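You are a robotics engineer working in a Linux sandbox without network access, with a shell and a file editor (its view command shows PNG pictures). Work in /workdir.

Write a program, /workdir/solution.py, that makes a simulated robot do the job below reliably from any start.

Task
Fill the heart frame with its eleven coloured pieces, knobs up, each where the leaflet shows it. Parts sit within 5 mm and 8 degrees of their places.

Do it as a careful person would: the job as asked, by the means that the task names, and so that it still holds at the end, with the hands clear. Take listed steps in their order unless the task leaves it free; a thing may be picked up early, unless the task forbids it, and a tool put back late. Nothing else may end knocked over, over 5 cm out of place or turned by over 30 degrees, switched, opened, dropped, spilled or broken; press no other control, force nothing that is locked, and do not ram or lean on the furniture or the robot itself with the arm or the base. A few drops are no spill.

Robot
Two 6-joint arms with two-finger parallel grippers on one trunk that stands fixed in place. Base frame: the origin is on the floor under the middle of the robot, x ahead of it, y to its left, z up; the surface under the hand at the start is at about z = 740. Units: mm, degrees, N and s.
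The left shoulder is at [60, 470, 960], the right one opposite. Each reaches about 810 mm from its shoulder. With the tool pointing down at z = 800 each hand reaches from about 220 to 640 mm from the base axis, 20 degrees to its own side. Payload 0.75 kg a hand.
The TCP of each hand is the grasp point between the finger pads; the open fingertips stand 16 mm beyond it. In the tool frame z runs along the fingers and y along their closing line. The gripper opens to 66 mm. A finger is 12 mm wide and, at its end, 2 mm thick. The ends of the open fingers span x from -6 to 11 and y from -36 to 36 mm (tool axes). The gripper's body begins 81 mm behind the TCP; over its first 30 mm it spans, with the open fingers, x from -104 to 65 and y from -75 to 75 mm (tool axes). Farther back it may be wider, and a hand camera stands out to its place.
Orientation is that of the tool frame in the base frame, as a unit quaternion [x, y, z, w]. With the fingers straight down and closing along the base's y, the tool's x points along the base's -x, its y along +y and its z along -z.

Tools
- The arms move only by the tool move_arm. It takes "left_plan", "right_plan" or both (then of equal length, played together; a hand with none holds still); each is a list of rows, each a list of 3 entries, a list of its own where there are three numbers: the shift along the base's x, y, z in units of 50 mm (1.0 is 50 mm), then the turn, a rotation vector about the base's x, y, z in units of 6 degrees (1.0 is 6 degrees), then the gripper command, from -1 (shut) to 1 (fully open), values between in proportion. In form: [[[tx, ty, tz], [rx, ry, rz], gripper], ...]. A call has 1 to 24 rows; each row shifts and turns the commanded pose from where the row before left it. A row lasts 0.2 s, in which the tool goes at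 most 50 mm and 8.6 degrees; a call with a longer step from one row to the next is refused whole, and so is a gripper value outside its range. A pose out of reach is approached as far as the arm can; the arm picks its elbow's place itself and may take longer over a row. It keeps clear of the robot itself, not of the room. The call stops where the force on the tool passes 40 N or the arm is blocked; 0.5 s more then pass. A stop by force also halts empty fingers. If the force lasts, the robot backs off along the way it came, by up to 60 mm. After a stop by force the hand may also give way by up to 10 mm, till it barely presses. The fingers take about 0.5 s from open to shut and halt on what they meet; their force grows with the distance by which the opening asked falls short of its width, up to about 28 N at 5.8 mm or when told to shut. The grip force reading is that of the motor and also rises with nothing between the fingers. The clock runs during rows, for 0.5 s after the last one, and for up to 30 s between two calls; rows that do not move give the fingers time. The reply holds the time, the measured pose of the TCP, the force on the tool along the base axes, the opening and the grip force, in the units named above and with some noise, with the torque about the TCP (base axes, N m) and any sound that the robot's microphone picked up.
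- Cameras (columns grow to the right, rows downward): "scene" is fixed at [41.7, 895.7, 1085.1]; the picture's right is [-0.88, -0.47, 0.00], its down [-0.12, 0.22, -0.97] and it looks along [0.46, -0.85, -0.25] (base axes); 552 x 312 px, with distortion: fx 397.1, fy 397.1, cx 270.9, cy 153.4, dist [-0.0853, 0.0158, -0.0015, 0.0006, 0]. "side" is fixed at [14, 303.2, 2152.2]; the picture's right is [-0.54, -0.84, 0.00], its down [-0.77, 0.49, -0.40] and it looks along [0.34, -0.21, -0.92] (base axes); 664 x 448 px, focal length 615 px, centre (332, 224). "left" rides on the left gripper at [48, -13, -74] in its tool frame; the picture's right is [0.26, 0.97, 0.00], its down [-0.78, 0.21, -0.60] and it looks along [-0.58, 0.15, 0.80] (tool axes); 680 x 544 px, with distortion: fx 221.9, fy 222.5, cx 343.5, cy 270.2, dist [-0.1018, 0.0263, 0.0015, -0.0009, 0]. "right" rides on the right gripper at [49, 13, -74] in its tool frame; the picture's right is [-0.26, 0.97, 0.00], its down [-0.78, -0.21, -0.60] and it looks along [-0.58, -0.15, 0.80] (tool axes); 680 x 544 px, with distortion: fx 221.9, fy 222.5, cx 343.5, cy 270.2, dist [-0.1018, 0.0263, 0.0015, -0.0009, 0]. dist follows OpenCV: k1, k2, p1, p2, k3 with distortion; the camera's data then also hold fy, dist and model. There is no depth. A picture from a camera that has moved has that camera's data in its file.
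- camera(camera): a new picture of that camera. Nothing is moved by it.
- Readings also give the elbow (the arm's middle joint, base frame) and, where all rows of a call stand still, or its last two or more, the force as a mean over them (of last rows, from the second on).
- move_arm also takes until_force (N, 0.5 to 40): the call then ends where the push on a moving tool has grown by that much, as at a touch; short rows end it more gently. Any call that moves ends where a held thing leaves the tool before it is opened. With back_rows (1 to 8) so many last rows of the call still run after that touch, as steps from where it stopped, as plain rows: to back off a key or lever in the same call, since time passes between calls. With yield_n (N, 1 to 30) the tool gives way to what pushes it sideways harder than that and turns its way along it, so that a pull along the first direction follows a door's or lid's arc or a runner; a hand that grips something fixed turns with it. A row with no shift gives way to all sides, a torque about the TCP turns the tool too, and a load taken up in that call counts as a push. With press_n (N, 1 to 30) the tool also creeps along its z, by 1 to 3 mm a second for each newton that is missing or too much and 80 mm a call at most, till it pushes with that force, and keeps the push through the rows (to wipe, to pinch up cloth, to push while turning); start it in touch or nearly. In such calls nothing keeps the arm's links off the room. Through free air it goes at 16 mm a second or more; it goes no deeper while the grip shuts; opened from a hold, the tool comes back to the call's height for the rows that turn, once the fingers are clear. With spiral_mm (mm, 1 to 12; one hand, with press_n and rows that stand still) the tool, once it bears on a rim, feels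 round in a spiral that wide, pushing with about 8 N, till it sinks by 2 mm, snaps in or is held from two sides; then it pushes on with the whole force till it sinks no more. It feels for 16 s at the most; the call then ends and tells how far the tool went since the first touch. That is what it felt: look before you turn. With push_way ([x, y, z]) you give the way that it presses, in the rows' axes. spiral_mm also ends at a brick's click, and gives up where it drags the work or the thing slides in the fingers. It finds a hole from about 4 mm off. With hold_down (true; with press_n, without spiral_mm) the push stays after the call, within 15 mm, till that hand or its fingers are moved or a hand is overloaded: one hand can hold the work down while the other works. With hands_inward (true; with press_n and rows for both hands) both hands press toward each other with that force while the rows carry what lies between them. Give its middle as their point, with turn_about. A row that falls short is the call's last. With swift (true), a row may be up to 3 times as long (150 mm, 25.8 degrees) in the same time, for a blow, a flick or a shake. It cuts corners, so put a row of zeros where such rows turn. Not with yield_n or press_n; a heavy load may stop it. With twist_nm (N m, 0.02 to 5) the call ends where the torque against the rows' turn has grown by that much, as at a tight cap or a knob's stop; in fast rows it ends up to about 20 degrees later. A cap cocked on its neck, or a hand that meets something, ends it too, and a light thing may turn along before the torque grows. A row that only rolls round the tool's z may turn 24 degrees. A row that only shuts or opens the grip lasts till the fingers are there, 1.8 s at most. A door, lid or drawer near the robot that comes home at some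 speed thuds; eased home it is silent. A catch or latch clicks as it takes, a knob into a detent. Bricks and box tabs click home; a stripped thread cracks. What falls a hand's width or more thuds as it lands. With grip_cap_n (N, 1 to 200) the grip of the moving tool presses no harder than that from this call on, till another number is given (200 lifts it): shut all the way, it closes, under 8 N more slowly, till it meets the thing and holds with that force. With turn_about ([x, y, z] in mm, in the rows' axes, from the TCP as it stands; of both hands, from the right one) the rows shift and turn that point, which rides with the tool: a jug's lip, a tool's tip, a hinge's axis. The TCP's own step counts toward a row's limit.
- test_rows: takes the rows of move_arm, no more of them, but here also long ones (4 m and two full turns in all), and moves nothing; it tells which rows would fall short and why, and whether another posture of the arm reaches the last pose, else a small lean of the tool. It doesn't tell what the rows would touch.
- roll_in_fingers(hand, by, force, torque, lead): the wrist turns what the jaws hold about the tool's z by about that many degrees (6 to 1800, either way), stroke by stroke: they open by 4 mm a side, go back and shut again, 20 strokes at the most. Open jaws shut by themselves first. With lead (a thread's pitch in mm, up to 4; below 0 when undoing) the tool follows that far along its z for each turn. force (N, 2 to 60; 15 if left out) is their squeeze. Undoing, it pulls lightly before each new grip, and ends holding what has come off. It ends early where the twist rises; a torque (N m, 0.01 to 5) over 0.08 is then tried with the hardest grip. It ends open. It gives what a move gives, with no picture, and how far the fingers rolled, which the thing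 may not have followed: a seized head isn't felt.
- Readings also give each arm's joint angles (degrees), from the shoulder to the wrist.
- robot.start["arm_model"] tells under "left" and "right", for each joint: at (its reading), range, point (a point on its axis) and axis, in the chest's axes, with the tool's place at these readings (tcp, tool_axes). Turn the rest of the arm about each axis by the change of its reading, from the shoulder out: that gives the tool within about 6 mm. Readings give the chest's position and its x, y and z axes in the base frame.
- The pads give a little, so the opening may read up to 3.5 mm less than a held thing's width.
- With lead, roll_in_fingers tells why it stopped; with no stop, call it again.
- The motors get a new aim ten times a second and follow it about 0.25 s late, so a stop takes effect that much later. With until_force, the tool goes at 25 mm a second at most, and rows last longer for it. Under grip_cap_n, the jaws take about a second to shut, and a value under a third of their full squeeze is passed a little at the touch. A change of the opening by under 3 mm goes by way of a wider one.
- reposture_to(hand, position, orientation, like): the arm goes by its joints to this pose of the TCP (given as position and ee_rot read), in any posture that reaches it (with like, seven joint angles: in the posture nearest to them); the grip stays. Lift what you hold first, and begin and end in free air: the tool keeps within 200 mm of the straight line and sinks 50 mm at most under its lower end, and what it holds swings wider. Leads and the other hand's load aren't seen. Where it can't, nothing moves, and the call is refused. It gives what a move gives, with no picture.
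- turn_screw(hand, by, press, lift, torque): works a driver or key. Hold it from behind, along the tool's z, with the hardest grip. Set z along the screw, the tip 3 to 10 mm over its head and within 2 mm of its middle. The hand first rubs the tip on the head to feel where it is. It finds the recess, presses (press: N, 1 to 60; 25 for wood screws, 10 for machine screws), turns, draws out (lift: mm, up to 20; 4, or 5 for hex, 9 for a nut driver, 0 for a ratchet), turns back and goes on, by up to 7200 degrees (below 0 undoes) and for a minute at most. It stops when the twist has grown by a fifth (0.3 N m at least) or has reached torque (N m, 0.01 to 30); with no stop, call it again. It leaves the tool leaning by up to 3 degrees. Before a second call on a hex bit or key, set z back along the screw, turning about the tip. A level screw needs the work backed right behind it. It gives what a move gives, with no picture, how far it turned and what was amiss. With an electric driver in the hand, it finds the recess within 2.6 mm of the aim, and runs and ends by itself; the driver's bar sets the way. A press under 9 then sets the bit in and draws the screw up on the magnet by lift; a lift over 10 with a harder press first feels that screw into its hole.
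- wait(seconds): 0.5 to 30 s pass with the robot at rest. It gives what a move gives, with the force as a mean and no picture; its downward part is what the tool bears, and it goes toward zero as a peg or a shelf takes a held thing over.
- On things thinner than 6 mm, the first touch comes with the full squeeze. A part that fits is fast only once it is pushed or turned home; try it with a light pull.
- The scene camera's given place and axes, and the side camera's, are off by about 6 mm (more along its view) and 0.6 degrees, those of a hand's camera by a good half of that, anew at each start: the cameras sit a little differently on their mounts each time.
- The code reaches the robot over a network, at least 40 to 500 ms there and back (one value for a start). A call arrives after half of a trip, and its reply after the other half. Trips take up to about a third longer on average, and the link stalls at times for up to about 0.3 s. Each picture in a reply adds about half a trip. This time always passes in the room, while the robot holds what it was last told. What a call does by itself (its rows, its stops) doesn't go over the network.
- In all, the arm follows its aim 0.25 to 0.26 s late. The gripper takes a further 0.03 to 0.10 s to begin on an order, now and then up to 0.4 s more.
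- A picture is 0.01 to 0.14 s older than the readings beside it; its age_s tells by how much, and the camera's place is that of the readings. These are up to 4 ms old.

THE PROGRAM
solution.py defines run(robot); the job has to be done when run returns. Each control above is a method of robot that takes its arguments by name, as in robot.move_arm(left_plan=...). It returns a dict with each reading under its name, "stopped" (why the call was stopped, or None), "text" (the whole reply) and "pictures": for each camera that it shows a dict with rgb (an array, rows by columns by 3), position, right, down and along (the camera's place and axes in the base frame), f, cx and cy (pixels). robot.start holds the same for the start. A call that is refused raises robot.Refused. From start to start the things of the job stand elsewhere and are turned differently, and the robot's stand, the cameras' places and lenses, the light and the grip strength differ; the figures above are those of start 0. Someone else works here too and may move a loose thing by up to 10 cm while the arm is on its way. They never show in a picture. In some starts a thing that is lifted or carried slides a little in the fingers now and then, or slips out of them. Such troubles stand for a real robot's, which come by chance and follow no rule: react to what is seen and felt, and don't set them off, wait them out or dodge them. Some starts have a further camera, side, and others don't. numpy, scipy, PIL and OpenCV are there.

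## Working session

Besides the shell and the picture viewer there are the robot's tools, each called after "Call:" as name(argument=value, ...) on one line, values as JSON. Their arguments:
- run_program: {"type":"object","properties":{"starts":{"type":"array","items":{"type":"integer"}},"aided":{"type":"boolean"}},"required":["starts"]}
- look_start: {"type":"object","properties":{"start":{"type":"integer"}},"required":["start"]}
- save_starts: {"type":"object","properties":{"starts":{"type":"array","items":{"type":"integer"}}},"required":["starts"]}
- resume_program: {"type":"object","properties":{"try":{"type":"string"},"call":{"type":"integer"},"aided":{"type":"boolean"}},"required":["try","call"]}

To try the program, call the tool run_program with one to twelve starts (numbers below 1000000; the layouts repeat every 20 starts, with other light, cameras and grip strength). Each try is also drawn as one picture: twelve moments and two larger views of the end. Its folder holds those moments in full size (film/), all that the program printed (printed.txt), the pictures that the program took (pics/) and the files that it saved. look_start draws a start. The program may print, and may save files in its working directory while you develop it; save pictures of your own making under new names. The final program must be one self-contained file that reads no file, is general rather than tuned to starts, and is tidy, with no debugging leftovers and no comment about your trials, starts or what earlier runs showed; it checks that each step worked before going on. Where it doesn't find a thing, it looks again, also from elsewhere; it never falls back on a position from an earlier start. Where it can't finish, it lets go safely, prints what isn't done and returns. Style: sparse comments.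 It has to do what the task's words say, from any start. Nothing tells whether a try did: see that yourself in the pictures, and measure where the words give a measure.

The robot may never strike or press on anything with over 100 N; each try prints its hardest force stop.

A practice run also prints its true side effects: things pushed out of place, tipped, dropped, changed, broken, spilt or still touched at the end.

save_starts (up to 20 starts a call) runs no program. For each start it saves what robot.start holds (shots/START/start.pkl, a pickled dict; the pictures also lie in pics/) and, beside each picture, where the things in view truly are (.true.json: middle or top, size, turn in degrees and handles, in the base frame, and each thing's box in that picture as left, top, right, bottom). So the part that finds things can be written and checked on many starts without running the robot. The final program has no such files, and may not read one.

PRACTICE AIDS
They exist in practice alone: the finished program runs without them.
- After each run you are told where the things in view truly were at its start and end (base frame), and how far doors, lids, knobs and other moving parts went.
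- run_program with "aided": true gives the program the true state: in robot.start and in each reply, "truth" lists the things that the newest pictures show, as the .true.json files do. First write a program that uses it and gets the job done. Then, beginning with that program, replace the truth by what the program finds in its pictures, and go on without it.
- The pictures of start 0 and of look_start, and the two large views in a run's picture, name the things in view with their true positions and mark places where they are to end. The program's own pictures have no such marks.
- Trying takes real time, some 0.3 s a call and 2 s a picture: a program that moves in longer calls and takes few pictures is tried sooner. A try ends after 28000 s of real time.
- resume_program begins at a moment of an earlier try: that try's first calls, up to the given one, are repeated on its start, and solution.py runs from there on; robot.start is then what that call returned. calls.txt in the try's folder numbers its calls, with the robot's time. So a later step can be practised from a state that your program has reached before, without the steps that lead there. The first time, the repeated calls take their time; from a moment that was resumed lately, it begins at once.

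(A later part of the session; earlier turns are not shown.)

```bash
cd /workdir && cat src/a_geometry.py src/b_vision.py
```

```text
"""Fills the heart frame with its eleven pieces, guided by the two hand cameras."""
from collections import Counter
from itertools import product

import cv2
import numpy as np
from numpy.linalg import inv, norm
from scipy.linalg import block_diag
from scipy.ndimage import gaussian_filter1d
from scipy.spatial import ConvexHull
from scipy.spatial.distance import cdist
from scipy.spatial.transform import Rotation

DEG = np.pi / 180
HANDS = ("left", "right")
TABLE = 740.0
PLATFORM_FRONT, PLATFORM_TOP = 190.0, 820.0
HOVER, OPENING, RELEASE = 50.0, 36.0, 20.0
STEEP = 54 * DEG

POCKET, OUTER, FLOOR, RIM = 58.0, 72.05, 6.0, 14.0
PLATE, KNOB_TOP, KNOB_RADIUS, INSET = 10.0, 28.0, 6.0, 0.5
SHEET_WIDTH, SHEET_DEPTH, SHEET_HEIGHT, STAND_DEPTH = 420.0, 134.0, 265.0, 193.0

# Camera mounts in the tool frame: position and rotation vector in degrees.
MOUNTS = {
    "left": ((48.5, -13.0, -74.0), (-31.16, -23.94, 72.41)),
    "right": ((48.5, 13.0, -74.0), (-25.66, -33.35, 100.83)),
}
# One finger in the tool frame, y measured from its pad.
FINGER_EDGES = (
    ((7.77, 2.16, 15.96), (18.33, 24.34, -36.0), (0, 1, 0.4), 16),
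    ((9.48, -0.08, 15.99), (-1.74, -0.22, 15.68), (0, -0.5, 1), 3),
    ((-1.73, -0.2, 15.65), (-26.18, 6.54, -52.0), (-0.5, -1, 0), 16),
)
FINGER_PARTS = (
    [(9.5, 0, 16), (-1.8, 0, 16), (8, 2.2, 16), (-1.8, 2.2, 16), (20.5, 5.5, -42), (19.5, 26, -40),
     (-26, 6.5, -52), (-26, 28, -52)],
    [(x, y, z) for x, z in ((20, -40), (27, -45), (29.5, -53), (27, -60), (20, -65), (-26, -52), (-20, -65))
     for y in (6, 27)],
    [(x, y, z) for x in (-20, 21) for y in (7, 28) for z in (-60, -85)],
)
PAD = np.array([2.5, 0, 9.0])
TOP, FOOT, KNOB = range(3)


def pose(position=(0, 0, 0), turn=(0, 0, 0)):
    position, turn = np.broadcast_arrays(np.asarray(position, float), np.asarray(turn, float))
    result = np.zeros(position.shape[:-1] + (4, 4))
    result[..., :3, :3] = Rotation.from_rotvec(turn.reshape(-1, 3).copy()).as_matrix().reshape(turn.shape + (3,))
    result[..., :3, 3] = position
    result[..., 3, 3] = 1
    return result


def about(axis, angle):
    return pose(turn=np.multiply.outer(angle, np.eye(3)["xyz".index(axis)]))


def flat(x, y, z, yaw=0.0):
    return pose(np.stack(np.broadcast_arrays(x, y, z), -1)) @ about("z", yaw)


def moved(start, step):
    return start @ pose(step[..., :3], step[..., 3:])


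def twist(transform):
    return np.r_[transform[:3, 3], Rotation.from_matrix(transform[:3, :3]).as_rotvec()]


def adjoint(transform):
    turn = transform[:3, :3]
    return np.block([[turn, np.cross(transform[:3, 3], turn.T).T], [np.zeros((3, 3)), turn]])


def place(transform, points):
    return points @ np.swapaxes(transform[..., :3, :3], -1, -2) + transform[..., None, :3, 3]


def heading(transform):
    return np.arctan2(-transform[..., 0, 1], transform[..., 1, 1])


def tilt(transform):
    return np.arccos(np.clip(transform[2, 2], -1, 1))


def cosine_between(poses, other):
    return (np.trace(poses[..., :3, :3] @ other[:3, :3].T, axis1=-2, axis2=-1) - 1) / 2


def wrap(angle):
    return (angle + np.pi) % (2 * np.pi) - np.pi


def ramp(value, low, high):
    return np.clip((value - low) / (high - low), 0, 1)


def spread(shift, height, lean, yaw):
    return np.diag(np.square([shift, shift, height, lean * DEG, lean * DEG, yaw * DEG]))


def lifted(points, height):
    return np.c_[points, np.full(len(points), float(height))]


def arc(centre, radius, first, last, step=11.25):
    angles = np.linspace(first, last, round(abs(last - first) / step) + 1) * DEG
    return [tuple(p) for p in centre + radius * np.c_[np.cos(angles), np.sin(angles)]]


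def heart(radius):
    u = radius / np.sqrt(2)
    return np.array([(0, -2 * u)] + arc((u, u), radius, -45, 135) + arc((-u, u), radius, 45, 225)[1:])


def heart_distance(points, radius):
    u = radius / np.sqrt(2)
    x, y = np.abs(points[..., 0]), points[..., 1]
    return np.minimum((x + np.abs(y)) / np.sqrt(2), np.hypot(x - u, y - u)) - radius


def outward(polygon):
    along = np.roll(polygon, -1, 0) - polygon
    return np.c_[along[:, 1], -along[:, 0]] / norm(along, axis=1)[:, None]


def shrunk(polygon, by):
    after = outward(polygon)
    before = np.roll(after, 1, 0)
    return polygon - by * (after + before) / (1 + (after * before).sum(1))[:, None]


def centroid(polygon):
    following = np.roll(polygon, -1, 0)
    areas = polygon[:, 0] * following[:, 1] - polygon[:, 1] * following[:, 0]
    return areas @ (polygon + following) / (3 * areas.sum())


def hull(points):
    return np.unique(ConvexHull(points).equations.round(5), axis=0)


def prism(polygon, low, high):
    return hull(np.vstack([lifted(polygon, low), lifted(polygon, high)]))


def outside(planes, points):
    return (points @ planes[:, :-1].T + planes[:, -1]).max(-1)


def crossed(planes, eye, points):
    """Whether the lines from the eye to the points pass through a convex solid."""
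    start = planes[:, :3] @ eye + planes[:, 3]
    slope = (points - eye) @ planes[:, :3].T
    share = -start / np.where(np.abs(slope) < 1e-9, 1e-9, slope)
    enter = np.where(slope < -1e-9, share, 0).max(1).clip(0)
    leave = np.where(slope >= -1e-9, share, 1).min(1).clip(None, 1)
    return enter < leave


def edge_marks(polygon, height, kind, spacing, facing=1):
    """Samples along an outline: point, direction, outward normal, kind, length."""
    rows = []
    for a, b, normal in zip(polygon, np.roll(polygon, -1, 0), facing * outward(polygon)):
        length = norm(b - a)
        margin = 2.0 if length > 20 else 0.0
        count = max(1, round((length - 2 * margin) / spacing))
        step = (length - 2 * margin) / count
        way = (b - a) / length
        rows += [[*(a + way * (margin + step * (i + 0.5))), height, *way, 0, *normal, 0, kind, step]
                 for i in range(count)]
    return np.array(rows)


def line_marks(a, b, normal, count):
    a, b = np.array(a, float), np.array(b, float)
    length = norm(b - a)
    return np.array([[*(a + (b - a) * t), *((b - a) / length), *normal, TOP, length / count]
                     for t in np.linspace(0.08, 0.88, count)])


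def hue_saturation(rgb):
    a = rgb[..., 0] - (rgb[..., 1] + rgb[..., 2]) / 2
    b = (rgb[..., 1] - rgb[..., 2]) * 0.866
    return np.arctan2(b, a), np.hypot(a, b) / (rgb.max(-1) + 0.05)


def greyness(rgb):
    return ramp(hue_saturation(rgb)[1], 0.3, 0.15)


class Piece:
    """A tile with its knob; the origin is under the knob, the axes are the frame's when in place."""
    evidence, wall, bevel, face = 12, PLATE, 0.5, PLATE

    def __init__(self, tile, colour, snug, symmetry=1):
        tile = np.array(tile, float)
        self.slot = centroid(tile)
        self.outline = shrunk(tile, INSET) - self.slot
        self.radius = norm(self.outline, axis=1).max()
        normals = outward(self.outline)
        self.sides = np.c_[normals, -(normals * self.outline).sum(1)]
        self.colour, self.snug = np.array(colour), np.array(snug, float)
        self.hue, self.saturation = hue_saturation(self.colour)
        self.value, self.grey = max(colour), self.saturation < 0.1
        self.twins = about("z", np.arange(symmetry) * 2 * np.pi / symmetry)
        cap = np.array(arc((0, 0), KNOB_RADIUS, 0, 330, 30))
        self.marks = np.vstack([edge_marks(shrunk(self.outline, -0.15), PLATE - 0.75, TOP, 4),
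                                edge_marks(shrunk(self.outline, 0.3), 0.8, FOOT, 4),
                                edge_marks(shrunk(cap, 0.75), KNOB_TOP - 0.9, KNOB, 4)])
        self.plate = prism(self.outline, 0.3, PLATE - 0.7)
        self.knob = prism(cap * 1.15, PLATE, KNOB_TOP + 0.5)
        self.corners = np.vstack([lifted(self.outline, 0), lifted(self.outline, PLATE)])
        self.toppled = np.array([self.grounded(pose(turn=(-y * angle, x * angle, 0))) for x, y, c in self.sides
                                 for angle in (np.pi / 2, np.arctan2(KNOB_TOP - PLATE, KNOB_RADIUS + c))])

    def grounded(self, turn):
        """The pose with that turn whose lowest corner is at height zero."""
        return pose((0, 0, -place(turn, self.corners)[:, 2].min())) @ turn

    def tinted(self, rgb):
        hue, saturation = hue_saturation(rgb)
        return (ramp(np.abs(wrap(hue - self.hue)), 30 * DEG, 15 * DEG)
                * ramp(saturation, 0.2 * self.saturation, 0.5 * self.saturation))

    def likeness(self, rgb):
        value = rgb.max(-1)
        if not self.grey:
            return self.tinted(rgb) * ramp(np.abs(np.log((value + 0.01) / self.value)), 0.6, 0.3)
        if self.value < 1:
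            return greyness(rgb) * ramp(value, 0.9, 0.55)
        return greyness(rgb) * ramp(rgb.mean(-1), 1.0, 1.25)

    def gate(self, inner, outer, rise, crease, kind):
        if not self.grey:
            trust = self.tinted(inner) * np.where(crease, rise < 0, 1 - 0.7 * self.tinted(outer))
        elif self.value < 1:
            trust = greyness(inner) * np.where(rise < 0, ramp(outer.max(-1), 0.8, 0.5) * (kind == TOP), ~crease)
        else:
            trust = greyness(inner) * np.where(np.where(kind == TOP, rise < 0, rise > 0), 1, 0.75 * ~crease)
        return np.where(kind == KNOB, greyness(inner), trust)


class Silhouette:
    """The outline of a toppled piece's plate, for an eye given in the piece's axes."""
    evidence, wall, bevel = 12, 0.0, 0.0

    def __init__(self, piece, eye):
        rays = (piece.corners - eye) @ np.linalg.svd(eye[None])[2].T
        ring = piece.corners[ConvexHull(rays[:, 1:] / rays[:, :1]).vertices]
        marks = []
        for a, b in zip(ring, np.roll(ring, -1, 0)):
            normal = np.cross(a - eye, b - eye)
            normal *= np.sign(normal @ (a - ring.mean(0))) / norm(normal)
            marks.append(line_marks(a, b, normal, int(norm(b - a) / 4) + 1))
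        self.marks, self.gate = np.vstack(marks), piece.gate


class Frame:
    """The origin is under the middle of the heart's square, y points to the lobes."""
    evidence, wall, bevel, face = 30, RIM - FLOOR, 0.0, RIM
    outline = heart(OUTER)
    radius = norm(outline, axis=1).max()
    marks = np.vstack([edge_marks(shrunk(outline, -0.4), RIM, TOP, 7),
                       edge_marks(shrunk(heart(POCKET), -INSET), FLOOR, FOOT, 9, facing=-1)])

    @staticmethod
    def gate(inner, outer, rise, crease, kind):
        return greyness(inner) * greyness(outer)


class Leaflet:
    """The origin is the middle of the sheet's foot, x points to its back."""
    evidence, wall, bevel = 8, 0.0, 0.0
    corners = np.array([(0, -0.5, 0), (0, 0.5, 0), (1, 0.5, 1), (1, -0.5, 1)]) * (
        SHEET_DEPTH, SHEET_WIDTH, SHEET_HEIGHT)
    marks = np.vstack([line_marks(corners[0], corners[1], (-0.45, 0, -0.9), 30),
                       line_marks(corners[1], corners[2], (0, 1, 0), 20),
                       line_marks(corners[0], corners[3], (0, -1, 0), 20)])
    solid = hull(np.vstack([corners, corners[:2] + (STAND_DEPTH, 0, 0)]))

    @staticmethod
    def gate(inner, outer, rise, crease, kind):
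        return greyness(inner) * (rise < 0)


class Fingers:
    evidence, wall, bevel = 30, 0.0, 0.0
    parts = [hull(np.array(part, float)) for part in FINGER_PARTS]

    def __init__(self, opening):
        one = np.vstack([line_marks(*edge) for edge in FINGER_EDGES])
        one[:, 1] += opening / 2
        self.marks = np.vstack([one, one * (1, -1, 1, 1, -1, 1, 1, -1, 1, 1, 1)])
        half = [planes @ pose((0, -opening / 2, 0)) for planes in self.parts]
        self.solids = half + [planes * (1, -1, 1, 1) for planes in half]

    @staticmethod
    def gate(inner, outer, rise, crease, kind):
        return ramp(inner.max(-1), 0.5, 0.35) * (rise > 0)


def leaflet_pieces():
    """The pieces in the leaflet's order: tile, colour against the table's, way to push it snug."""
    r, u = POCKET, POCKET / np.sqrt(2)
    left, right = (-u, u), (u, u)
    return {
        "red square": Piece([(0, -2 * u), (u, -u), (0, 0), (-u, -u)], (1.2, 0.37, 0.36), (0, -1), 4),
        "green triangle": Piece([(-2 * u, 0), (-u, -u), (0, 0)], (0.39, 0.87, 0.5), (0, -1)),
        "yellow triangle": Piece([(0, 0), (u, -u), (2 * u, 0)], (1.32, 1.2, 0.5), (0, -1)),
        "purple triangle": Piece([(-2 * u, 0), (0, 0), left], (0.73, 0.51, 0.98), (-0.3, -1)),
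        "blue rhomboid": Piece([(0, 0), (2 * u, 0), right, left], (0.4, 0.6, 1.13), (-0.3, -1), 2),
        "white triangle": Piece([left, right, (0, 2 * u)], (1.4, 1.4, 1.36), (0, -1)),
        "brown quadrant": Piece([left] + arc(left, r, 135, 225), (0.84, 0.59, 0.46), (-0.4, -0.9)),
        "orange quadrant": Piece([right] + arc(right, r, -45, 45), (1.35, 0.78, 0.33), (0.4, -0.9)),
        "black quadrant": Piece([left] + arc(left, r, 45, 135), (0.41, 0.41, 0.42), (0, 0)),
        "teal wedge": Piece([right] + arc(right, r, 45, 90), (0.42, 0.84, 0.84), (1, 0)),
        "pink wedge": Piece([right] + arc(right, r, 90, 135), (1.35, 0.82, 1.05), (0, 0)),
    }


PIECES = leaflet_pieces()
SHAPES = {"frame": Frame, "leaflet": Leaflet, **PIECES}


class Kinematics:
    """Waist, shoulder, elbow and a spherical wrist; angles in radians, poses may be stacked."""

    def __init__(self, start, hand):
        model = start["arm_model"][hand]
        points = np.array(model["point"], float)
        self.shoulder = points[1] + start["chest position"]
        self.upper, self.fore = norm(points[3] - points[1]), norm(points[5] - points[3])
        self.hand = norm(model["tcp"] - points[5])

    def wrist(self, tool):
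        return tool[..., :3, 3] - self.hand * tool[..., :3, 2] - self.shoulder

    def joints(self, tool):
        wrist = self.wrist(tool)
        length = norm(wrist, axis=-1).clip(50, self.upper + self.fore - 0.01)
        waist = np.arctan2(wrist[..., 1], wrist[..., 0])
        shoulder = (np.arctan2(norm(wrist[..., :2], axis=-1), wrist[..., 2])
                    - np.arccos((self.upper ** 2 + length ** 2 - self.fore ** 2) / (2 * self.upper * length)))
        elbow = np.arccos((length ** 2 - self.upper ** 2 - self.fore ** 2) / (2 * self.upper * self.fore))
        rest = about("y", -shoulder - elbow) @ about("z", -waist) @ tool
        return np.stack([waist, shoulder, elbow, np.arctan2(rest[..., 1, 2], rest[..., 0, 2]),
                         np.arccos(rest[..., 2, 2].clip(-1, 1)), np.arctan2(rest[..., 2, 1], -rest[..., 2, 0])], -1)

    def chain(self, joints):
        link, links = pose(self.shoulder), []
        for axis, angle, length in zip("zyyzyz", joints, (0, self.upper, self.fore, 0, 0, self.hand)):
            links.append(link)
            link = link @ about(axis, angle) @ pose((0, 0, length))
        return links, link

    def tool(self, joints):
        return self.chain(joints)[1]

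    def jacobian(self, joints):
        """The tool's twist in its own axes for each joint."""
        links, tool = self.chain(joints)
        back = inv(tool)
        return np.array([adjoint(back @ link)[:, 3 + "xyz".index(axis)] for axis, link in zip("zyyzyz", links)]).T

< truncated lines 369-388 >
...[:, 1:2]), np.zeros(3)
        for width in (0.3, 0.2, 0.12, 0.08, 0.05):
            weights = np.exp(-0.5 * np.square((tints - cast) / width).sum(1)) + 1e-12
            cast = weights @ tints / weights.sum()
        return np.float32(np.exp(cast) * np.median(lit[weights > 0.3 * weights.max(), 1])).clip(20)

    def mask_fingers(self, mount):
        columns, rows = self.size // 4
        pixels = np.stack(np.meshgrid(np.arange(columns), np.arange(rows)), -1).reshape(-1, 1, 2) * 4 + 1.5
        matrix = np.array([[self.focal[0], 0, self.centre[0]], [0, self.focal[1], self.centre[1]], [0, 0, 1]])
        rays = place(mount, 300 * lifted(cv2.undistortPoints(pixels, matrix, self.distortion)[:, 0], 1))
        hidden = np.any([crossed(planes, mount[:3, 3], rays) for planes in self.fingers.solids], 0)
        hidden = cv2.resize(hidden.reshape(rows, columns).astype(np.float32), tuple(self.size))
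        self.free = (cv2.dilate(hidden, np.ones((5, 5))) < 0.5).astype(np.float32)

    def project(self, points):
        x, y = np.moveaxis(points[..., :2] / points[..., 2:].clip(1), -1, 0).clip(-4, 4)
        k1, k2, p1, p2, k3 = self.distortion
        r2 = x * x + y * y
        gain = 1 + r2 * (k1 + r2 * (k2 + r2 * k3))
        return self.centre + self.focal * np.stack([x * gain + 2 * p1 * x * y + p2 * (r2 + 2 * x * x),
                                                    y * gain + 2 * p2 * x * y + p1 * (r2 + 2 * y * y)], -1)

    def colours(self, pixels):
        return cv2.remap(self.rgb, pixels.astype(np.float32), None, cv2.INTER_LINEAR, borderMode=cv2.BORDER_REPLICATE)

    def clear(self, pixels):
        return cv2.remap(self.free, pixels.astype(np.float32), None, cv2.INTER_NEAREST)


class Trace:
    """Edges found across a shape's expected outline, and how a twist of the shape would shift that outline."""

    def __init__(self, view, shape, relative, hidden, prior):
        marks = shape.marks
        points, along, normal, kind, length = marks[:, :3], marks[:, 3:6], marks[:, 6:9], marks[:, 9], marks[:, 10]
        seen = place(relative, points)
        pixels = view.project(seen)

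        def flow(step):
            return (view.project(seen + 0.05 * step @ relative[:3, :3].T) - pixels) / 0.05

        way = flow(along)
        scale = norm(way, axis=1) + 1e-9
        across = np.c_[way[:, 1], -way[:, 0]] / scale[:, None]
        slope = np.stack([(flow(axis) * across).sum(1) for axis in np.eye(3)], 1)
        sign = np.sign((slope * normal).sum(1))[:, None]
        across, slope = across * sign, slope * sign
        wall = -slope[:, 2] * shape.wall
        usable = np.where(kind == FOOT, wall > 1.5, (kind == KNOB) | (wall < 1.5) | (wall > 3))
        usable &= (seen[:, 2] > 15) & (view.clear(pixels[None])[0] > 0) & ~hidden(points, kind)
        usable &= ((pixels > 4) & (pixels < view.size - 5)).all(1)
        self.count = int(usable.sum())
        if self.count < 6:
            return
        self.pixels, self.across, self.kind = pixels[usable], across[usable], kind[usable]
        self.slope = np.c_[slope, np.cross(points, slope)][usable]
        weight = (np.minimum(length * scale, 12) / 12 * np.where(kind == KNOB, 0.4, 1))[usable]
        self.extent = (length * scale)[usable & (kind == TOP)].sum()
        self.share = length[usable & (kind == TOP)].sum() / length[kind == TOP].sum()
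        self.weight = weight * min(1, shape.evidence / weight.sum())
        self.doubt = np.sqrt(np.einsum("ni,ij,nj->n", self.slope, prior, self.slope))
        reach = int(np.clip(3 * self.doubt.max(), 3, 30)) + 3
        offsets = np.arange(-reach, reach + 0.25, 0.5)
        lines = self.pixels[:, None] + offsets[:, None] * self.across[:, None]
        aside = self.across[:, None, ::-1] * (1, -1)
        profile = sum(view.colours(lines + k * aside) for k in (-1, 0, 1)) / 3
        self.inside = profile[:, len(offsets) // 2 - 6]
        change = 2 * gaussian_filter1d(profile, 1.4, axis=1, order=1, mode="nearest")
        size = norm(change, axis=2) / np.sqrt(3)
        before, after = np.roll(size, 1, 1), np.roll(size, -1, 1)
        crease = ((kind == TOP) & (wall > 3))[usable, None]
        self.faint = crease[:, 0] | (self.kind == KNOB)
        trust = shape.gate(np.roll(profile, 4, 1), np.roll(profile, -4, 1), change.sum(2), crease, self.kind[:, None])
        strength = trust * size ** 2 / (size ** 2 + 0.015 ** 2) * (size > before) * (size >= after) * view.clear(lines)
        strength *= 0.7 + 0.3 * size / (size + 0.06)
        strength[:, :4] = strength[:, -4:] = 0
        peaks = offsets + 0.25 * (before - after) / np.minimum(before - 2 * size + after, -1e-9)
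        peaks -= crease * shape.bevel * (slope * ((0, 0, 1) - normal)).sum(1)[usable, None]
        best = np.argsort(-strength, 1)[:, :5]
        self.peaks, self.strength = np.take_along_axis(peaks, best, 1), np.take_along_axis(strength, best, 1)

    def match(self, steps, width):
        """For each twist and sample: how well it meets an edge, and where that edge is."""
        miss = self.peaks - (steps @ self.slope.T)[..., None]
        fits = self.strength * np.exp(-0.5 * (miss / width) ** 2)
        best = fits.argmax(2)
        samples = np.arange(self.count)
        return fits.max(2), self.peaks[samples, best]

    def settle(self, steps, origin, stiffness, widths):
        for width in widths:
            fits, peaks = self.match(steps, width)
            weights = fits * self.weight / max(0.5, width / 2) ** 2
            information = np.einsum("kn,ni,nj->kij", weights, self.slope, self.slope)
            pull = (weights * peaks) @ self.slope + stiffness @ origin
            steps = np.linalg.solve(information + stiffness, pull[..., None])[..., 0]
        return steps, information


class Fit:
    """The twist that best lays a shape's outline on a picture's edges, given its prior covariance."""

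    def __init__(self, view, shape, relative, prior, hidden):
        self.quality = self.extent = self.share = self.knob = 0.0
        self.prior, stiffness = prior, inv(prior)
        trace = Trace(view, shape, relative, lambda p, k: hidden(np.eye(4), p, k), prior)
        if trace.count < 6:
            return
        width = max(1.2, np.median(trace.doubt) / 2.5)
        draws = np.random.default_rng(0).normal(0, 1.25, (1200 if width > 1.2 else 150, 6))
        steps = np.vstack([np.zeros(6), draws @ np.linalg.cholesky(prior).T])

        def merit(steps, width):
            return 4 * trace.match(steps, width)[0] @ trace.weight - 0.5 * ((steps @ stiffness) * steps).sum(1)

        steps = steps[np.r_[0, np.argsort(-merit(steps, width))[:24]]]
        steps = trace.settle(steps, np.zeros(6), stiffness, np.geomspace(width, 1, 7))[0]
        self.step = steps[merit(steps, 1).argmax()]
        for widths in ((2, 1.5, 1.2, 1), (1, 1, 0.8)):
            shift = moved(np.eye(4), self.step)
            trace = Trace(view, shape, relative @ shift, lambda p, k: hidden(shift, p, k), np.zeros((6, 6)))
            if trace.count < 6:
                return
            steps, information = trace.settle(np.zeros((1, 6)), -self.step, stiffness, widths)
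            self.step = twist(moved(shift, steps[0]))
        matches, knob = trace.match(steps, 1.5)[0][0], trace.kind == KNOB
        self.quality = np.average(matches, weights=trace.weight * np.where(trace.faint, 0.3, 1))
        self.knob = matches[knob].mean() if knob.any() else 0.6
        self.face = trace.inside[trace.kind == TOP]
        self.information, self.extent, self.share = information[0], trace.extent, trace.share
        self.surprise = np.sqrt(self.step @ stiffness @ self.step)


class Plan:
    """A picture redrawn as seen from above, for one height; rows run along x, columns along y."""
    cell = 2.0

    def __init__(self, world, view, height, centre, half):
        self.x, self.y = (np.arange(c - h, c + h, self.cell) for c, h in zip(centre, half))
        self.points = np.stack(np.broadcast_arrays(self.x[:, None], self.y, height), -1)
        camera = world.camera(view)
        seen = place(inv(camera), self.points)
        pixels = view.project(seen)
        self.eye, self.height = camera[:3, 3], height
        away = self.points - self.eye
        self.valid = view.clear(pixels) * (seen[..., 2] > 15) * (norm(away, axis=2) < -2.6 * away[..., 2])
        self.rgb, self.ceiling = view.colours(pixels), view.ceiling

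    def even_out(self):
        """Divides by the table's own brightness nearby."""
        grey = np.where(self.valid > 0, self.rgb.mean(2), 1)
        coarse = cv2.medianBlur((grey[::4, ::4] * 128).clip(40, 255).astype(np.uint8), 17)
        self.rgb = self.rgb / cv2.resize(coarse / np.float32(128), grey.shape[::-1])[..., None].clip(0.7, 1.4)

    def edges(self):
        """Edge strength as a complex number with twice the edge's angle."""
        grey = cv2.GaussianBlur(self.rgb.mean(2), (0, 0), 0.8)
        slope = (cv2.Sobel(grey, -1, 0, 1) + 1j * cv2.Sobel(grey, -1, 1, 0)) / 8
        return slope ** 2 / (np.abs(slope) ** 2 + 0.012 ** 2) * cv2.erode(self.valid, np.ones((5, 5), np.uint8))

    def shadow(self, points, spot):
        """Where points given from a spot on the table appear in the plan."""
        eye = self.eye - (*spot, TABLE)
        return (eye + (points - eye) * (self.eye[2] - self.height) / (eye[2] - points[..., 2:]))[..., :2]

    def stamp(self, points, half):
        image = np.zeros((2 * half + 1, 2 * half + 1), np.uint8)
        corners = cv2.convexHull(np.round((points[:, ::-1] / self.cell + half) * 16).astype(np.int32))
        cv2.fillPoly(image, [corners], 255, cv2.LINE_AA, 4)
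        return image / np.float32(255)


def correlate(image, kernel):
    return cv2.filter2D(np.float32(image), -1, np.float32(kernel), borderType=cv2.BORDER_CONSTANT)


def summit(score):
    return np.unravel_index(score.argmax(), score.shape)


def has_colour(piece, samples, ceiling):
    """Whether no other piece suits the samples better, in somewhat more or less light."""
    tone, light = np.median(samples, 0), np.linspace(0.8, 1.2, 5)
    if piece.grey:
        return tone.mean() > 0.7 if piece.value > 1 else tone.mean() < 0.9

    def misfit(other):
        return norm(np.minimum(np.outer(light, other.colour), ceiling) - tone, axis=1).min() + (other.tinted(tone) == 0)

    return min((other for other in PIECES.values() if not other.grey), key=misfit) is piece


def piece_guesses(plan, piece, allowed, toppled=False):
    """Likely poses of a piece: blobs of its colour, then the turns at which its plate covers them."""
    like = np.float32(piece.likeness(plan.rgb) * plan.valid * allowed)
    blobs = cv2.GaussianBlur(like, (0, 0), 4) - cv2.GaussianBlur(like, (0, 0), 14)
    half, slack = int(piece.radius / plan.cell) + 6, 10
    padded = np.pad(like, half + slack)
    turns, plate = about("z", np.arange(0, 360, 10) * DEG), lifted(piece.outline, PLATE)
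    if toppled:
        turns, plate = (turns[:, None] @ piece.toppled).reshape(-1, 4, 4), piece.corners
    points = place(turns, np.vstack([(0, 0, plate[:, 2].mean()), plate]))
    guesses = []
    for _ in range(10 if piece.grey else 4):
        row, column = summit(blobs)
        if blobs[row, column] < (0.04 if piece.grey else 0.15):
            break
        near = np.s_[max(0, row - 15):row + 15, max(0, column - 15):column + 15]
        blobs[max(0, row - 20):row + 20, max(0, column - 20):column + 20] = 0
        if not has_colour(piece, plan.rgb[near][like[near] >= 0.5 * like[near].max()], plan.ceiling):
            continue
        spot = plan.points[row, column, :2]
        patch = padded[row:row + 2 * (half + slack) + 1, column:column + 2 * (half + slack) + 1]
        shadows = plan.shadow(points, spot)
        scores = np.array([cv2.matchTemplate(patch, plan.stamp(shadow[1:] - shadow[0], half), cv2.TM_CCOEFF_NORMED)
                           for shadow in shadows])
        least = max(0.4, scores.max() - 0.1)
        for _ in range(5 if toppled else 3):
            turn, i, j = summit(scores)
            if scores[turn, i, j] < least:
                break
            x, y = spot + (np.array([i, j]) - slack) * plan.cell - shadows[turn, 0]
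            guesses.append((scores[turn, i, j], pose((x, y, TABLE)) @ turns[turn]))
            scores[cosine_between(turns, turns[turn]) > np.cos(35 * DEG)] = 0
    return sorted(guesses, key=lambda guess: -guess[0])[:5]


def outline_guesses(plan, outlines, stride, weights=1.0):
    """Likely places of a thing, by the edges that run along its outlines."""
    edges = plan.edges() * weights
    edges = [cv2.GaussianBlur(np.float32(part), (0, 0), (1 + stride) / 2)[::stride, ::stride]
             for part in (edges.real, edges.imag)]
    cell = stride * plan.cell
    marks = np.vstack([edge_marks(outline, 0, TOP, cell) for outline in outlines])
    half = int(norm(marks[:, :2], axis=1).max() / cell) + 2
    guesses = []
    for yaw in np.arange(0, 360, 5) * DEG:
        turn = np.exp(1j * yaw)
        cells = (marks[:, 0] + 1j * marks[:, 1]) * turn / cell
        kernel = np.zeros((2 * half + 1, 2 * half + 1), complex)
        np.add.at(kernel, (np.round(cells.real).astype(int) + half, np.round(cells.imag).astype(int) + half),
                  ((marks[:, 6] + 1j * marks[:, 7]) * turn) ** 2 / len(marks))
        score = correlate(edges[0], kernel.real) + correlate(edges[1], kernel.imag)
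        row, column = summit(score)
        guesses.append((score[row, column], plan.x[stride * row], plan.y[stride * column], yaw))
    distinct = []
    for guess in sorted(guesses, reverse=True):
        apart = [np.subtract(guess, other) for other in distinct]
        if all(np.hypot(x, y) > 8 or abs(wrap(yaw)) > 7 * DEG for _, x, y, yaw in apart):
            distinct.append(guess)
    return [(score, flat(x, y, TABLE, yaw)) for score, x, y, yaw in distinct[:3]]


def leaflet_guesses(plans):
    """The sheet's foot is a straight edge of known length, bright on its far side."""
    total = count = 0
    for plan in plans:
        grey = cv2.GaussianBlur(plan.rgb.min(2), (0, 0), 1.5)
        rise = np.roll(grey, -4, 0) - np.roll(grey, 4, 0)
        valid = cv2.erode(plan.valid, np.ones((11, 11), np.uint8))
        total, count = total + valid * np.tanh(rise / 0.15), count + valid
    rise = np.float32(total / (count + 0.5))[::2, ::2]
    cell = 2 * Plan.cell
    along = np.arange(-0.6 * SHEET_WIDTH, 0.6 * SHEET_WIDTH, cell)
    half = len(along) // 2 + 2
    guesses = []
    for yaw in np.arange(-40, 41, 1.5) * DEG:
        kernel = np.zeros((2 * half + 1, 2 * half + 1))
        cells = np.round(np.outer((-np.sin(yaw), np.cos(yaw)), along) / cell).astype(int) + half
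        np.add.at(kernel, tuple(cells), np.where(np.abs(along) < SHEET_WIDTH / 2, 1, -1.5) * cell / SHEET_WIDTH)
        score = correlate(rise, kernel)
        row, column = summit(score)
        guesses.append((score[row, column], plans[0].x[2 * row], plans[0].y[2 * column], yaw))
    return sorted(guesses, reverse=True)[:3]
```

```bash
cd /workdir && sed -n 1,30p src/b_vision.py; cat src/c_world.py
```

```text
class View:
    """A hand camera's picture, balanced so that the table is about (1, 1, 1)."""

    def __init__(self, hand, picture, reading, opening):
        self.hand, self.reading, self.fingers = hand, reading, Fingers(opening)
        self.focal = np.array([picture["f"], picture.get("fy", picture["f"])])
        self.centre = np.array([picture["cx"], picture["cy"]])
        self.distortion = np.array(picture.get("dist", [0] * 5), float)
        rgb = np.asarray(picture["rgb"], np.float32)
        self.size = np.array(rgb.shape[1::-1])
        table = self.commonest_grey(rgb[:int(0.55 * self.size[1]):4, ::4].reshape(-1, 3).clip(1))
        self.rgb, self.ceiling = rgb / table, 255 / table
        self.free = np.ones(rgb.shape[:2], np.float32)

    @staticmethod
    def commonest_grey(samples):
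        value = samples.max(1)
        lit = samples[(value >= 0.4 * np.percentile(value, 80)) & (value <= max(249, np.percentile(value, 30)))]
        tints, cast = np.log(lit / lit[:, 1:2]), np.zeros(3)
        for width in (0.3, 0.2, 0.12, 0.08, 0.05):
            weights = np.exp(-0.5 * np.square((tints - cast) / width).sum(1)) + 1e-12
            cast = weights @ tints / weights.sum()
        return np.float32(np.exp(cast) * np.median(lit[weights > 0.3 * weights.max(), 1])).clip(20)

    def mask_fingers(self, mount):
        columns, rows = self.size // 4
        pixels = np.stack(np.meshgrid(np.arange(columns), np.arange(rows)), -1).reshape(-1, 1, 2) * 4 + 1.5
        matrix = np.array([[self.focal[0], 0, self.centre[0]], [0, self.focal[1], self.centre[1]], [0, 0, 1]])


class World:
    """A Kalman filter over the arms' reading errors, the camera mounts and the poses of all things."""
    ERROR = np.r_[np.array([0.4, 0.5, 0.6, 1, 1, 1.5, 0.5, 0.5]) * DEG, np.tile([3, 3, 3] + [1.5 * DEG] * 3, 2),
                  np.full(4, 1.5 * DEG)]
    DRIFT = spread(2, 2, 0.5, 0.5)
    LEANS = pose((0, 0, PLATE)) @ pose(turn=lifted(arc((0, 0), 30 * DEG, 0, 315, 45), 0)) @ pose((0, 0, -PLATE))

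    def __init__(self, kinematics):
        self.kinematics = kinematics
        blocks = {}
        for hand in HANDS:
            blocks["error", hand] = np.diag(self.ERROR ** 2)
            blocks["drift", hand] = self.DRIFT
            blocks["mount", hand] = spread(2.5, 3.5, 0.3, 0.3)
        blocks.update({name: np.eye(6) for name in SHAPES})
        ends = np.cumsum([len(block) for block in blocks.values()])
        self.index = {key: slice(end - len(block), end) for (key, block), end in zip(blocks.items(), ends)}
        self.covariance = block_diag(*blocks.values())
        self.values = {key: np.zeros(len(block)) for key, block in blocks.items() if key[0] in ("error", "drift")}
        self.poses = {("mount", hand): pose(at, np.array(turn) * DEG) for hand, (at, turn) in MOUNTS.items()}
        self.holder, self.posture, self.last_seen = {}, {}, {}

    def known(self, names=SHAPES):
        return [name for name in names if name in self.poses]

    def error_basis(self, hand, reading):
        """The ways in which a tool may lie off its reading: joint zeros, sag, and offsets in tool and base axes."""
        arm = self.kinematics[hand]
        joints = arm.joints(reading)
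        jacobian = arm.jacobian(joints)
        sag = jacobian[:, 1:3] * (norm(arm.wrist(reading)[:2]) / 500, np.sin(joints[1] + joints[2]))
        turns = jacobian[:, 1:5] * np.repeat([0, 1], 3)[:, None]
        return np.c_[jacobian, sag, np.eye(6), np.kron(np.eye(2), reading[:3, :3].T), turns]

    def persistence(self, hand, reading):
        step = twist(inv(self.posture.get(hand, reading)) @ reading)
        return np.exp(-(2 + norm(step[:3]) + 150 * norm(step[3:])) / 600)

    def tool(self, hand, reading):
        return moved(reading, self.error_basis(hand, reading) @ self.values["error", hand]
                     + self.persistence(hand, reading) * self.values["drift", hand])

    def reading_for(self, hand, tool):
        reading = tool
        for _ in range(3):
            reading = tool @ inv(self.tool(hand, reading)) @ reading
        return reading

    def camera(self, view):
        return self.tool(view.hand, view.reading) @ self.poses["mount", view.hand]

    def advance(self, hand, reading):
        keep, drift = self.persistence(hand, reading), self.index["drift", hand]
        self.values["drift", hand] *= keep
        self.covariance[drift] *= keep
        self.covariance[:, drift] *= keep
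        self.covariance[drift, drift] += (1 - keep ** 2) * self.DRIFT
        self.posture[hand] = reading

    def rows(self, key, block=np.eye(6)):
        rows = np.zeros((len(block), len(self.covariance)))
        rows[:, self.index[key]] = block
        return rows

    def tool_rows(self, hand):
        return self.rows(("error", hand), self.error_basis(hand, self.posture[hand])) + self.rows(("drift", hand))

    def correct(self, rows, prior, step, posterior):
        gain = self.covariance @ rows.T @ inv(prior)
        change = gain @ step
        self.covariance -= gain @ (prior - posterior) @ gain.T
        self.covariance = (self.covariance + self.covariance.T) / 2
        for key in self.values:
            self.values[key] += change[self.index[key]]
        for key in self.poses:
            self.poses[key] = moved(self.poses[key], change[self.index[key]])

    def constrain(self, name, misfit, sigma):
        """Takes in that a function of a thing's pose is zero."""
        value = misfit(self.poses[name])
        slope = np.array([misfit(moved(self.poses[name], step)) - value for step in 1e-4 * np.eye(6)]).T / 1e-4
        rows = self.rows(name, slope)
        prior = rows @ self.covariance @ rows.T + np.diag(np.square(sigma))
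        self.correct(rows, prior, -value, np.zeros_like(prior))

    def rest(self, name, height):
        self.constrain(name, lambda at: np.r_[at[2, 3] - height, at[2, :2]], (0.1, 0.001, 0.001))

    def loosen(self, name, covariance):
        self.covariance[self.index[name], self.index[name]] += covariance

    def forget(self, name):
        if name in self.poses:
            self.last_seen[name] = self.where(name)
            del self.poses[name]
            self.holder.pop(name, None)

    def put(self, name, at, covariance):
        self.forget(name)
        self.covariance[self.index[name]] = self.covariance[:, self.index[name]] = 0
        self.poses[name] = at
        self.loosen(name, covariance)

    def reparent(self, name, rows):
        change = np.eye(len(self.covariance))
        change[self.index[name]] += rows
        self.covariance = change @ self.covariance @ change.T

    def attach(self, name, hand, reading):
        """From here on the piece's pose is kept in the tool frame, with its knob between the pads."""
        self.advance(hand, reading)
        self.poses[name] = inv(self.tool(hand, reading)) @ self.poses[name]
        self.reparent(name, -adjoint(inv(self.poses[name])) @ self.tool_rows(hand))
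        self.holder[name] = hand
        self.loosen_held(name, spread(1.5, 0.6, 0.7, 3))

    def loosen_held(self, name, covariance):
        rocking = np.r_[0, 0, 0, np.cross(self.poses[name][1, :3], (0, 0, 1))] * 3 * DEG
        self.loosen(name, covariance + np.outer(rocking, rocking))
        axis = np.array([(0, 0, PLATE + 4), (0, 0, KNOB_TOP)])
        self.constrain(name, lambda at: place(at, axis)[:, 1], (0.4, 0.4))
        self.constrain(name, lambda at: at[1, 2:3], (0.7 * DEG,))

    def slackness(self, name):
        """How a held piece can slip: along the pads, rocking between them, and round its knob."""
        ways = adjoint(inv(self.poses[name]) @ pose(PAD))[:, [0, 2, 4]] * (3, 3, 7 * DEG)
        return ways @ ways.T + spread(0.3, 0.3, 0.5, 8)

    def detach(self, name, reading):
        hand = self.holder.pop(name)
        self.advance(hand, reading)
        self.reparent(name, adjoint(inv(self.poses[name])) @ self.tool_rows(hand))
        self.poses[name] = self.tool(hand, reading) @ self.poses[name]

    def where(self, name):
        hand = self.holder.get(name)
        return self.tool(hand, self.posture[hand]) @ self.poses[name] if hand else self.poses[name]

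    def sight_test(self, view, name, at):
        """A function that tells which points of a thing the other things hide."""
        eye = self.camera(view)[:3, 3]
        others = {other: self.where(other) for other in self.known(PIECES) if other != name}
        solids = [planes @ inv(there) for other, there in others.items() if norm(there[:3, 3] - at[:3, 3]) < 220
                  for planes in (PIECES[other].plate, PIECES[other].knob)]

        def hidden(shift, points, kind):
            points = place(at @ shift, points)
            result = np.zeros(len(points), bool)
            for planes in solids:
                result |= crossed(planes, eye, points)
            if name in PIECES:
                result |= crossed(PIECES[name].knob @ inv(at @ shift), eye, points) & (kind != KNOB)
                if "frame" in self.poses:
                    for height in TABLE + RIM - np.array([1.0, 4.0]):
                        share = (height - points[:, 2]) / (eye[2] - points[:, 2])
                        passing = place(inv(self.poses["frame"]), points + share[:, None] * (eye - points))
                        result |= ((share > 0) & (heart_distance(passing, POCKET) > 0)
                                   & (heart_distance(passing, OUTER) < 0))
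            return result

        return hidden

    def fit(self, view, name, at=None, covariance=None):
        """Fits a thing where it is believed to be, or at a trial pose."""
        hand, camera = view.hand, self.camera(view)
        rows = self.rows(name) if at is None else 0 * self.rows(name)
        at = self.where(name) if at is None else at
        relative = inv(camera) @ at
        rows -= adjoint(inv(relative)) @ self.rows(("mount", hand))
        if self.holder.get(name) != hand:
            rows -= adjoint(inv(at) @ self.tool(hand, view.reading)) @ self.tool_rows(hand)
        prior = rows @ self.covariance @ rows.T + spread(0.15, 0.2, 0.2, 0.1)
        if covariance is not None:
            prior = prior + covariance
        shape = Silhouette(PIECES[name], inv(relative)[:3, 3]) if name in PIECES and tilt(at) > STEEP else SHAPES[name]
        result = Fit(view, shape, relative, prior, self.sight_test(view, name, at))
        result.rows, result.pose = rows, at
        return result

    def accept(self, fit):
        self.correct(fit.rows, fit.prior, fit.step, inv(inv(fit.prior) + fit.information))

    def enter(self, view):
        """Gets ready for a picture; empty fingers show how the camera sits on its mount."""
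        self.advance(view.hand, view.reading)
        key = "mount", view.hand
        if view.hand not in self.holder.values() and view.free.all():
            rows = -adjoint(self.poses[key]) @ self.rows(key)
            prior = rows @ self.covariance @ rows.T + spread(0.2, 0.3, 0.2, 0.2)
            fit = Fit(view, view.fingers, inv(self.poses[key]), prior, lambda shift, points, kind: kind < 0)
            if fit.quality > 0.5:
                fit.rows = rows
                self.accept(fit)
        if view.free.all():
            view.mask_fingers(self.poses[key])

    def shifted(self, view, name, covariance):
        """Whether a thing fits the picture clearly better some way off."""
        self.enter(view)
        quality = self.fit(view, name).quality
        return quality < 0.8 and self.fit(view, name, covariance=covariance).quality > max(0.6, quality + 0.15)

    def see(self, view, names=SHAPES, focus=None):
        """Takes in the named things, nearest first, and gives the fit of each; less is asked of the one in focus."""
        self.enter(view)
        eye = self.camera(view)[:3, 3]
        distance = {name: norm(self.where(name)[:3, 3] - eye) - 150 * (name == "frame") for name in self.known(names)}
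        fits = {}
        for name in sorted(distance, key=distance.get):
            fits[name] = fit = self.fit(view, name)
            fit.good = fit.quality > (0.42 if name == focus else 0.57) and fit.extent > 45 and fit.surprise < 6
            if fit.good:
                self.accept(fit)
        return fits

    def trials(self, view, name, centre, half):
        """Poses at which a picture may show a thing: flat, propped up where it is crowded, toppled if it was lost."""
        plan = Plan(self, view, TABLE + SHAPES[name].face, centre, half)
        if not plan.valid.any():
            return
        if name == "frame":
            yield from ((score, at, False) for score, at in outline_guesses(plan, [heart(OUTER), heart(POCKET)], 2))
            return
        piece, room, lost = PIECES[name], self.room_for(plan), name in self.last_seen and name not in self.poses
        props = [(8, np.eye(4)), (18, np.eye(4))] + [(15, lean) for lean in self.LEANS if lost]
        guesses = outline_guesses(plan, [piece.outline], 1, room * self.unexplained(plan)) if lost else []
        plan.even_out()
        guesses += piece_guesses(plan, piece, room) + (piece_guesses(plan, piece, room, True) if lost else [])
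        for score, at in guesses:
            ray, toppled = (plan.eye - at[:3, 3]) / (plan.eye[2] - TABLE), tilt(at) > STEEP
            inside = "frame" in self.poses and heart_distance((inv(self.poses["frame"]) @ at)[:2, 3], POCKET) < 0
            yield score, pose(FLOOR * inside * ray) @ at, toppled
            if self.crowded(name, at):
                for height, lean in props[:2] if toppled else props:
                    yield score, pose(height * ray) @ at @ lean, True

    def unexplained(self, plan):
        """Weights for a plan's edges: those on and around known things count, their own edges little."""
        points = (plan.points + 5 * (plan.eye - plan.points) / (plan.eye[2] - TABLE)).reshape(-1, 3)
        gaps = [outside(PIECES[name].sides, place(inv(self.where(name)), points)[:, :2]) for name in self.known(PIECES)]
        if "frame" in self.poses:
            gaps += [heart_distance(place(inv(self.poses["frame"]), points), radius) for radius in (POCKET, OUTER)]
        return (np.where(np.abs(gaps).min(0) < 4, 0.3, 1) * (np.min(gaps, 0) < 50)).reshape(plan.valid.shape)

    def plausible(self, view, name, fit):
        """Whether a fit shows enough of the thing, in its own colour, not in the rim and not where another piece is."""
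        if fit.share < 0.45 or name not in PIECES:
            return fit.share >= 0.45
        at = moved(fit.pose, fit.step)
        if "frame" in self.poses:
            core = place(inv(self.poses["frame"]) @ at, PIECES[name].marks[:, :3] * (0.8, 0.8, 0))
            if ((heart_distance(core, POCKET) > 0) & (heart_distance(core, OUTER) < 0) & (core[:, 2] < RIM - 5)).any():
                return False
        return has_colour(PIECES[name], fit.face, view.ceiling) and all(
            norm((self.where(other) - at)[:3, 3]) > 12 for other in self.known(PIECES) if other != name)

    def find(self, name, views, centre, half, least=0.57):
        """Searches pictures for a thing around a place; true if it was found with at least that quality."""
        finds = []
        for view in views:
            self.enter(view)
            for score, at, propped in self.trials(view, name, centre, half):
                fit = self.fit(view, name, at, spread(4, 5, 9, 5) if propped else spread(4, 0.2, 0.2, 5))
                quality = fit.quality - 0.12 * propped - 0.3 * max(0, 0.7 - fit.knob) * (name in PIECES)
                if quality > least and self.plausible(view, name, fit):
                    merit = quality * min(1, fit.share / 0.8) * min(1, fit.extent / 100) + 0.3 * score
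                    finds.append((merit, view, moved(at, fit.step), None if propped else at[2, 3]))
        if not finds:
            return False
        _, view, at, height = max(finds, key=lambda find: find[0])
        self.put(name, at, spread(10, 6, 7, 7))
        if height is not None:
            self.rest(name, height)
        self.see(view, [name], name)
        return True

    def confirm(self, view, name):
        """Follows a piece that fits clearly better elsewhere, and forgets one that doesn't fit at all."""
        self.enter(view)
        quality, leeway = self.fit(view, name).quality, spread(4, 0, 0, 6)
        if quality < 0.72 and self.shifted(view, name, leeway):
            self.loosen(name, leeway)
            quality = self.fit(view, name).quality
        if quality < 0.72:
            self.find(name, [view], self.poses[name][:2, 3], (160, 160), max(0.57, quality + 0.15))
        if not self.see(view, focus=name)[name].good:
            self.forget(name)

    def find_leaflet(self, views, centre, half):
        plans = []
        for view in views:
            self.enter(view)
            plans.append(Plan(self, view, TABLE, centre, half))
        for score, x, y, yaw in leaflet_guesses(plans)[:1]:
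            self.put("leaflet", flat(x, y, TABLE, yaw), spread(8, 1, 0.5, 1.5))
            if score > 0.25 and sum(self.see(view, ["leaflet"])["leaflet"].good for view in views) >= 2:
                return True
        self.forget("leaflet")
        return False

    def room_for(self, plan):
        """Where in a plan a piece may be looked for: not among the leaflet's drawings."""
        room = np.ones(plan.valid.shape)
        if "leaflet" in self.poses:
            planes = (Leaflet.solid - (0, 0, 0, 5)) @ inv(self.poses["leaflet"])
            room *= ~crossed(planes, plan.eye, plan.points.reshape(-1, 3)).reshape(room.shape)
        return room

    def crowded(self, name, at):
        """Whether a piece at this pose would lie on the frame or on another piece."""
        points = place(at, PIECES[name].marks[:, :3])
        if "frame" in self.poses and heart_distance(place(inv(self.poses["frame"]), points), OUTER).min() < 4:
            return True
        return any(outside(PIECES[other].sides, place(inv(self.where(other)), points)[:, :2]).min() < 4
                   for other in self.known(PIECES) if other != name and other not in self.holder)
```

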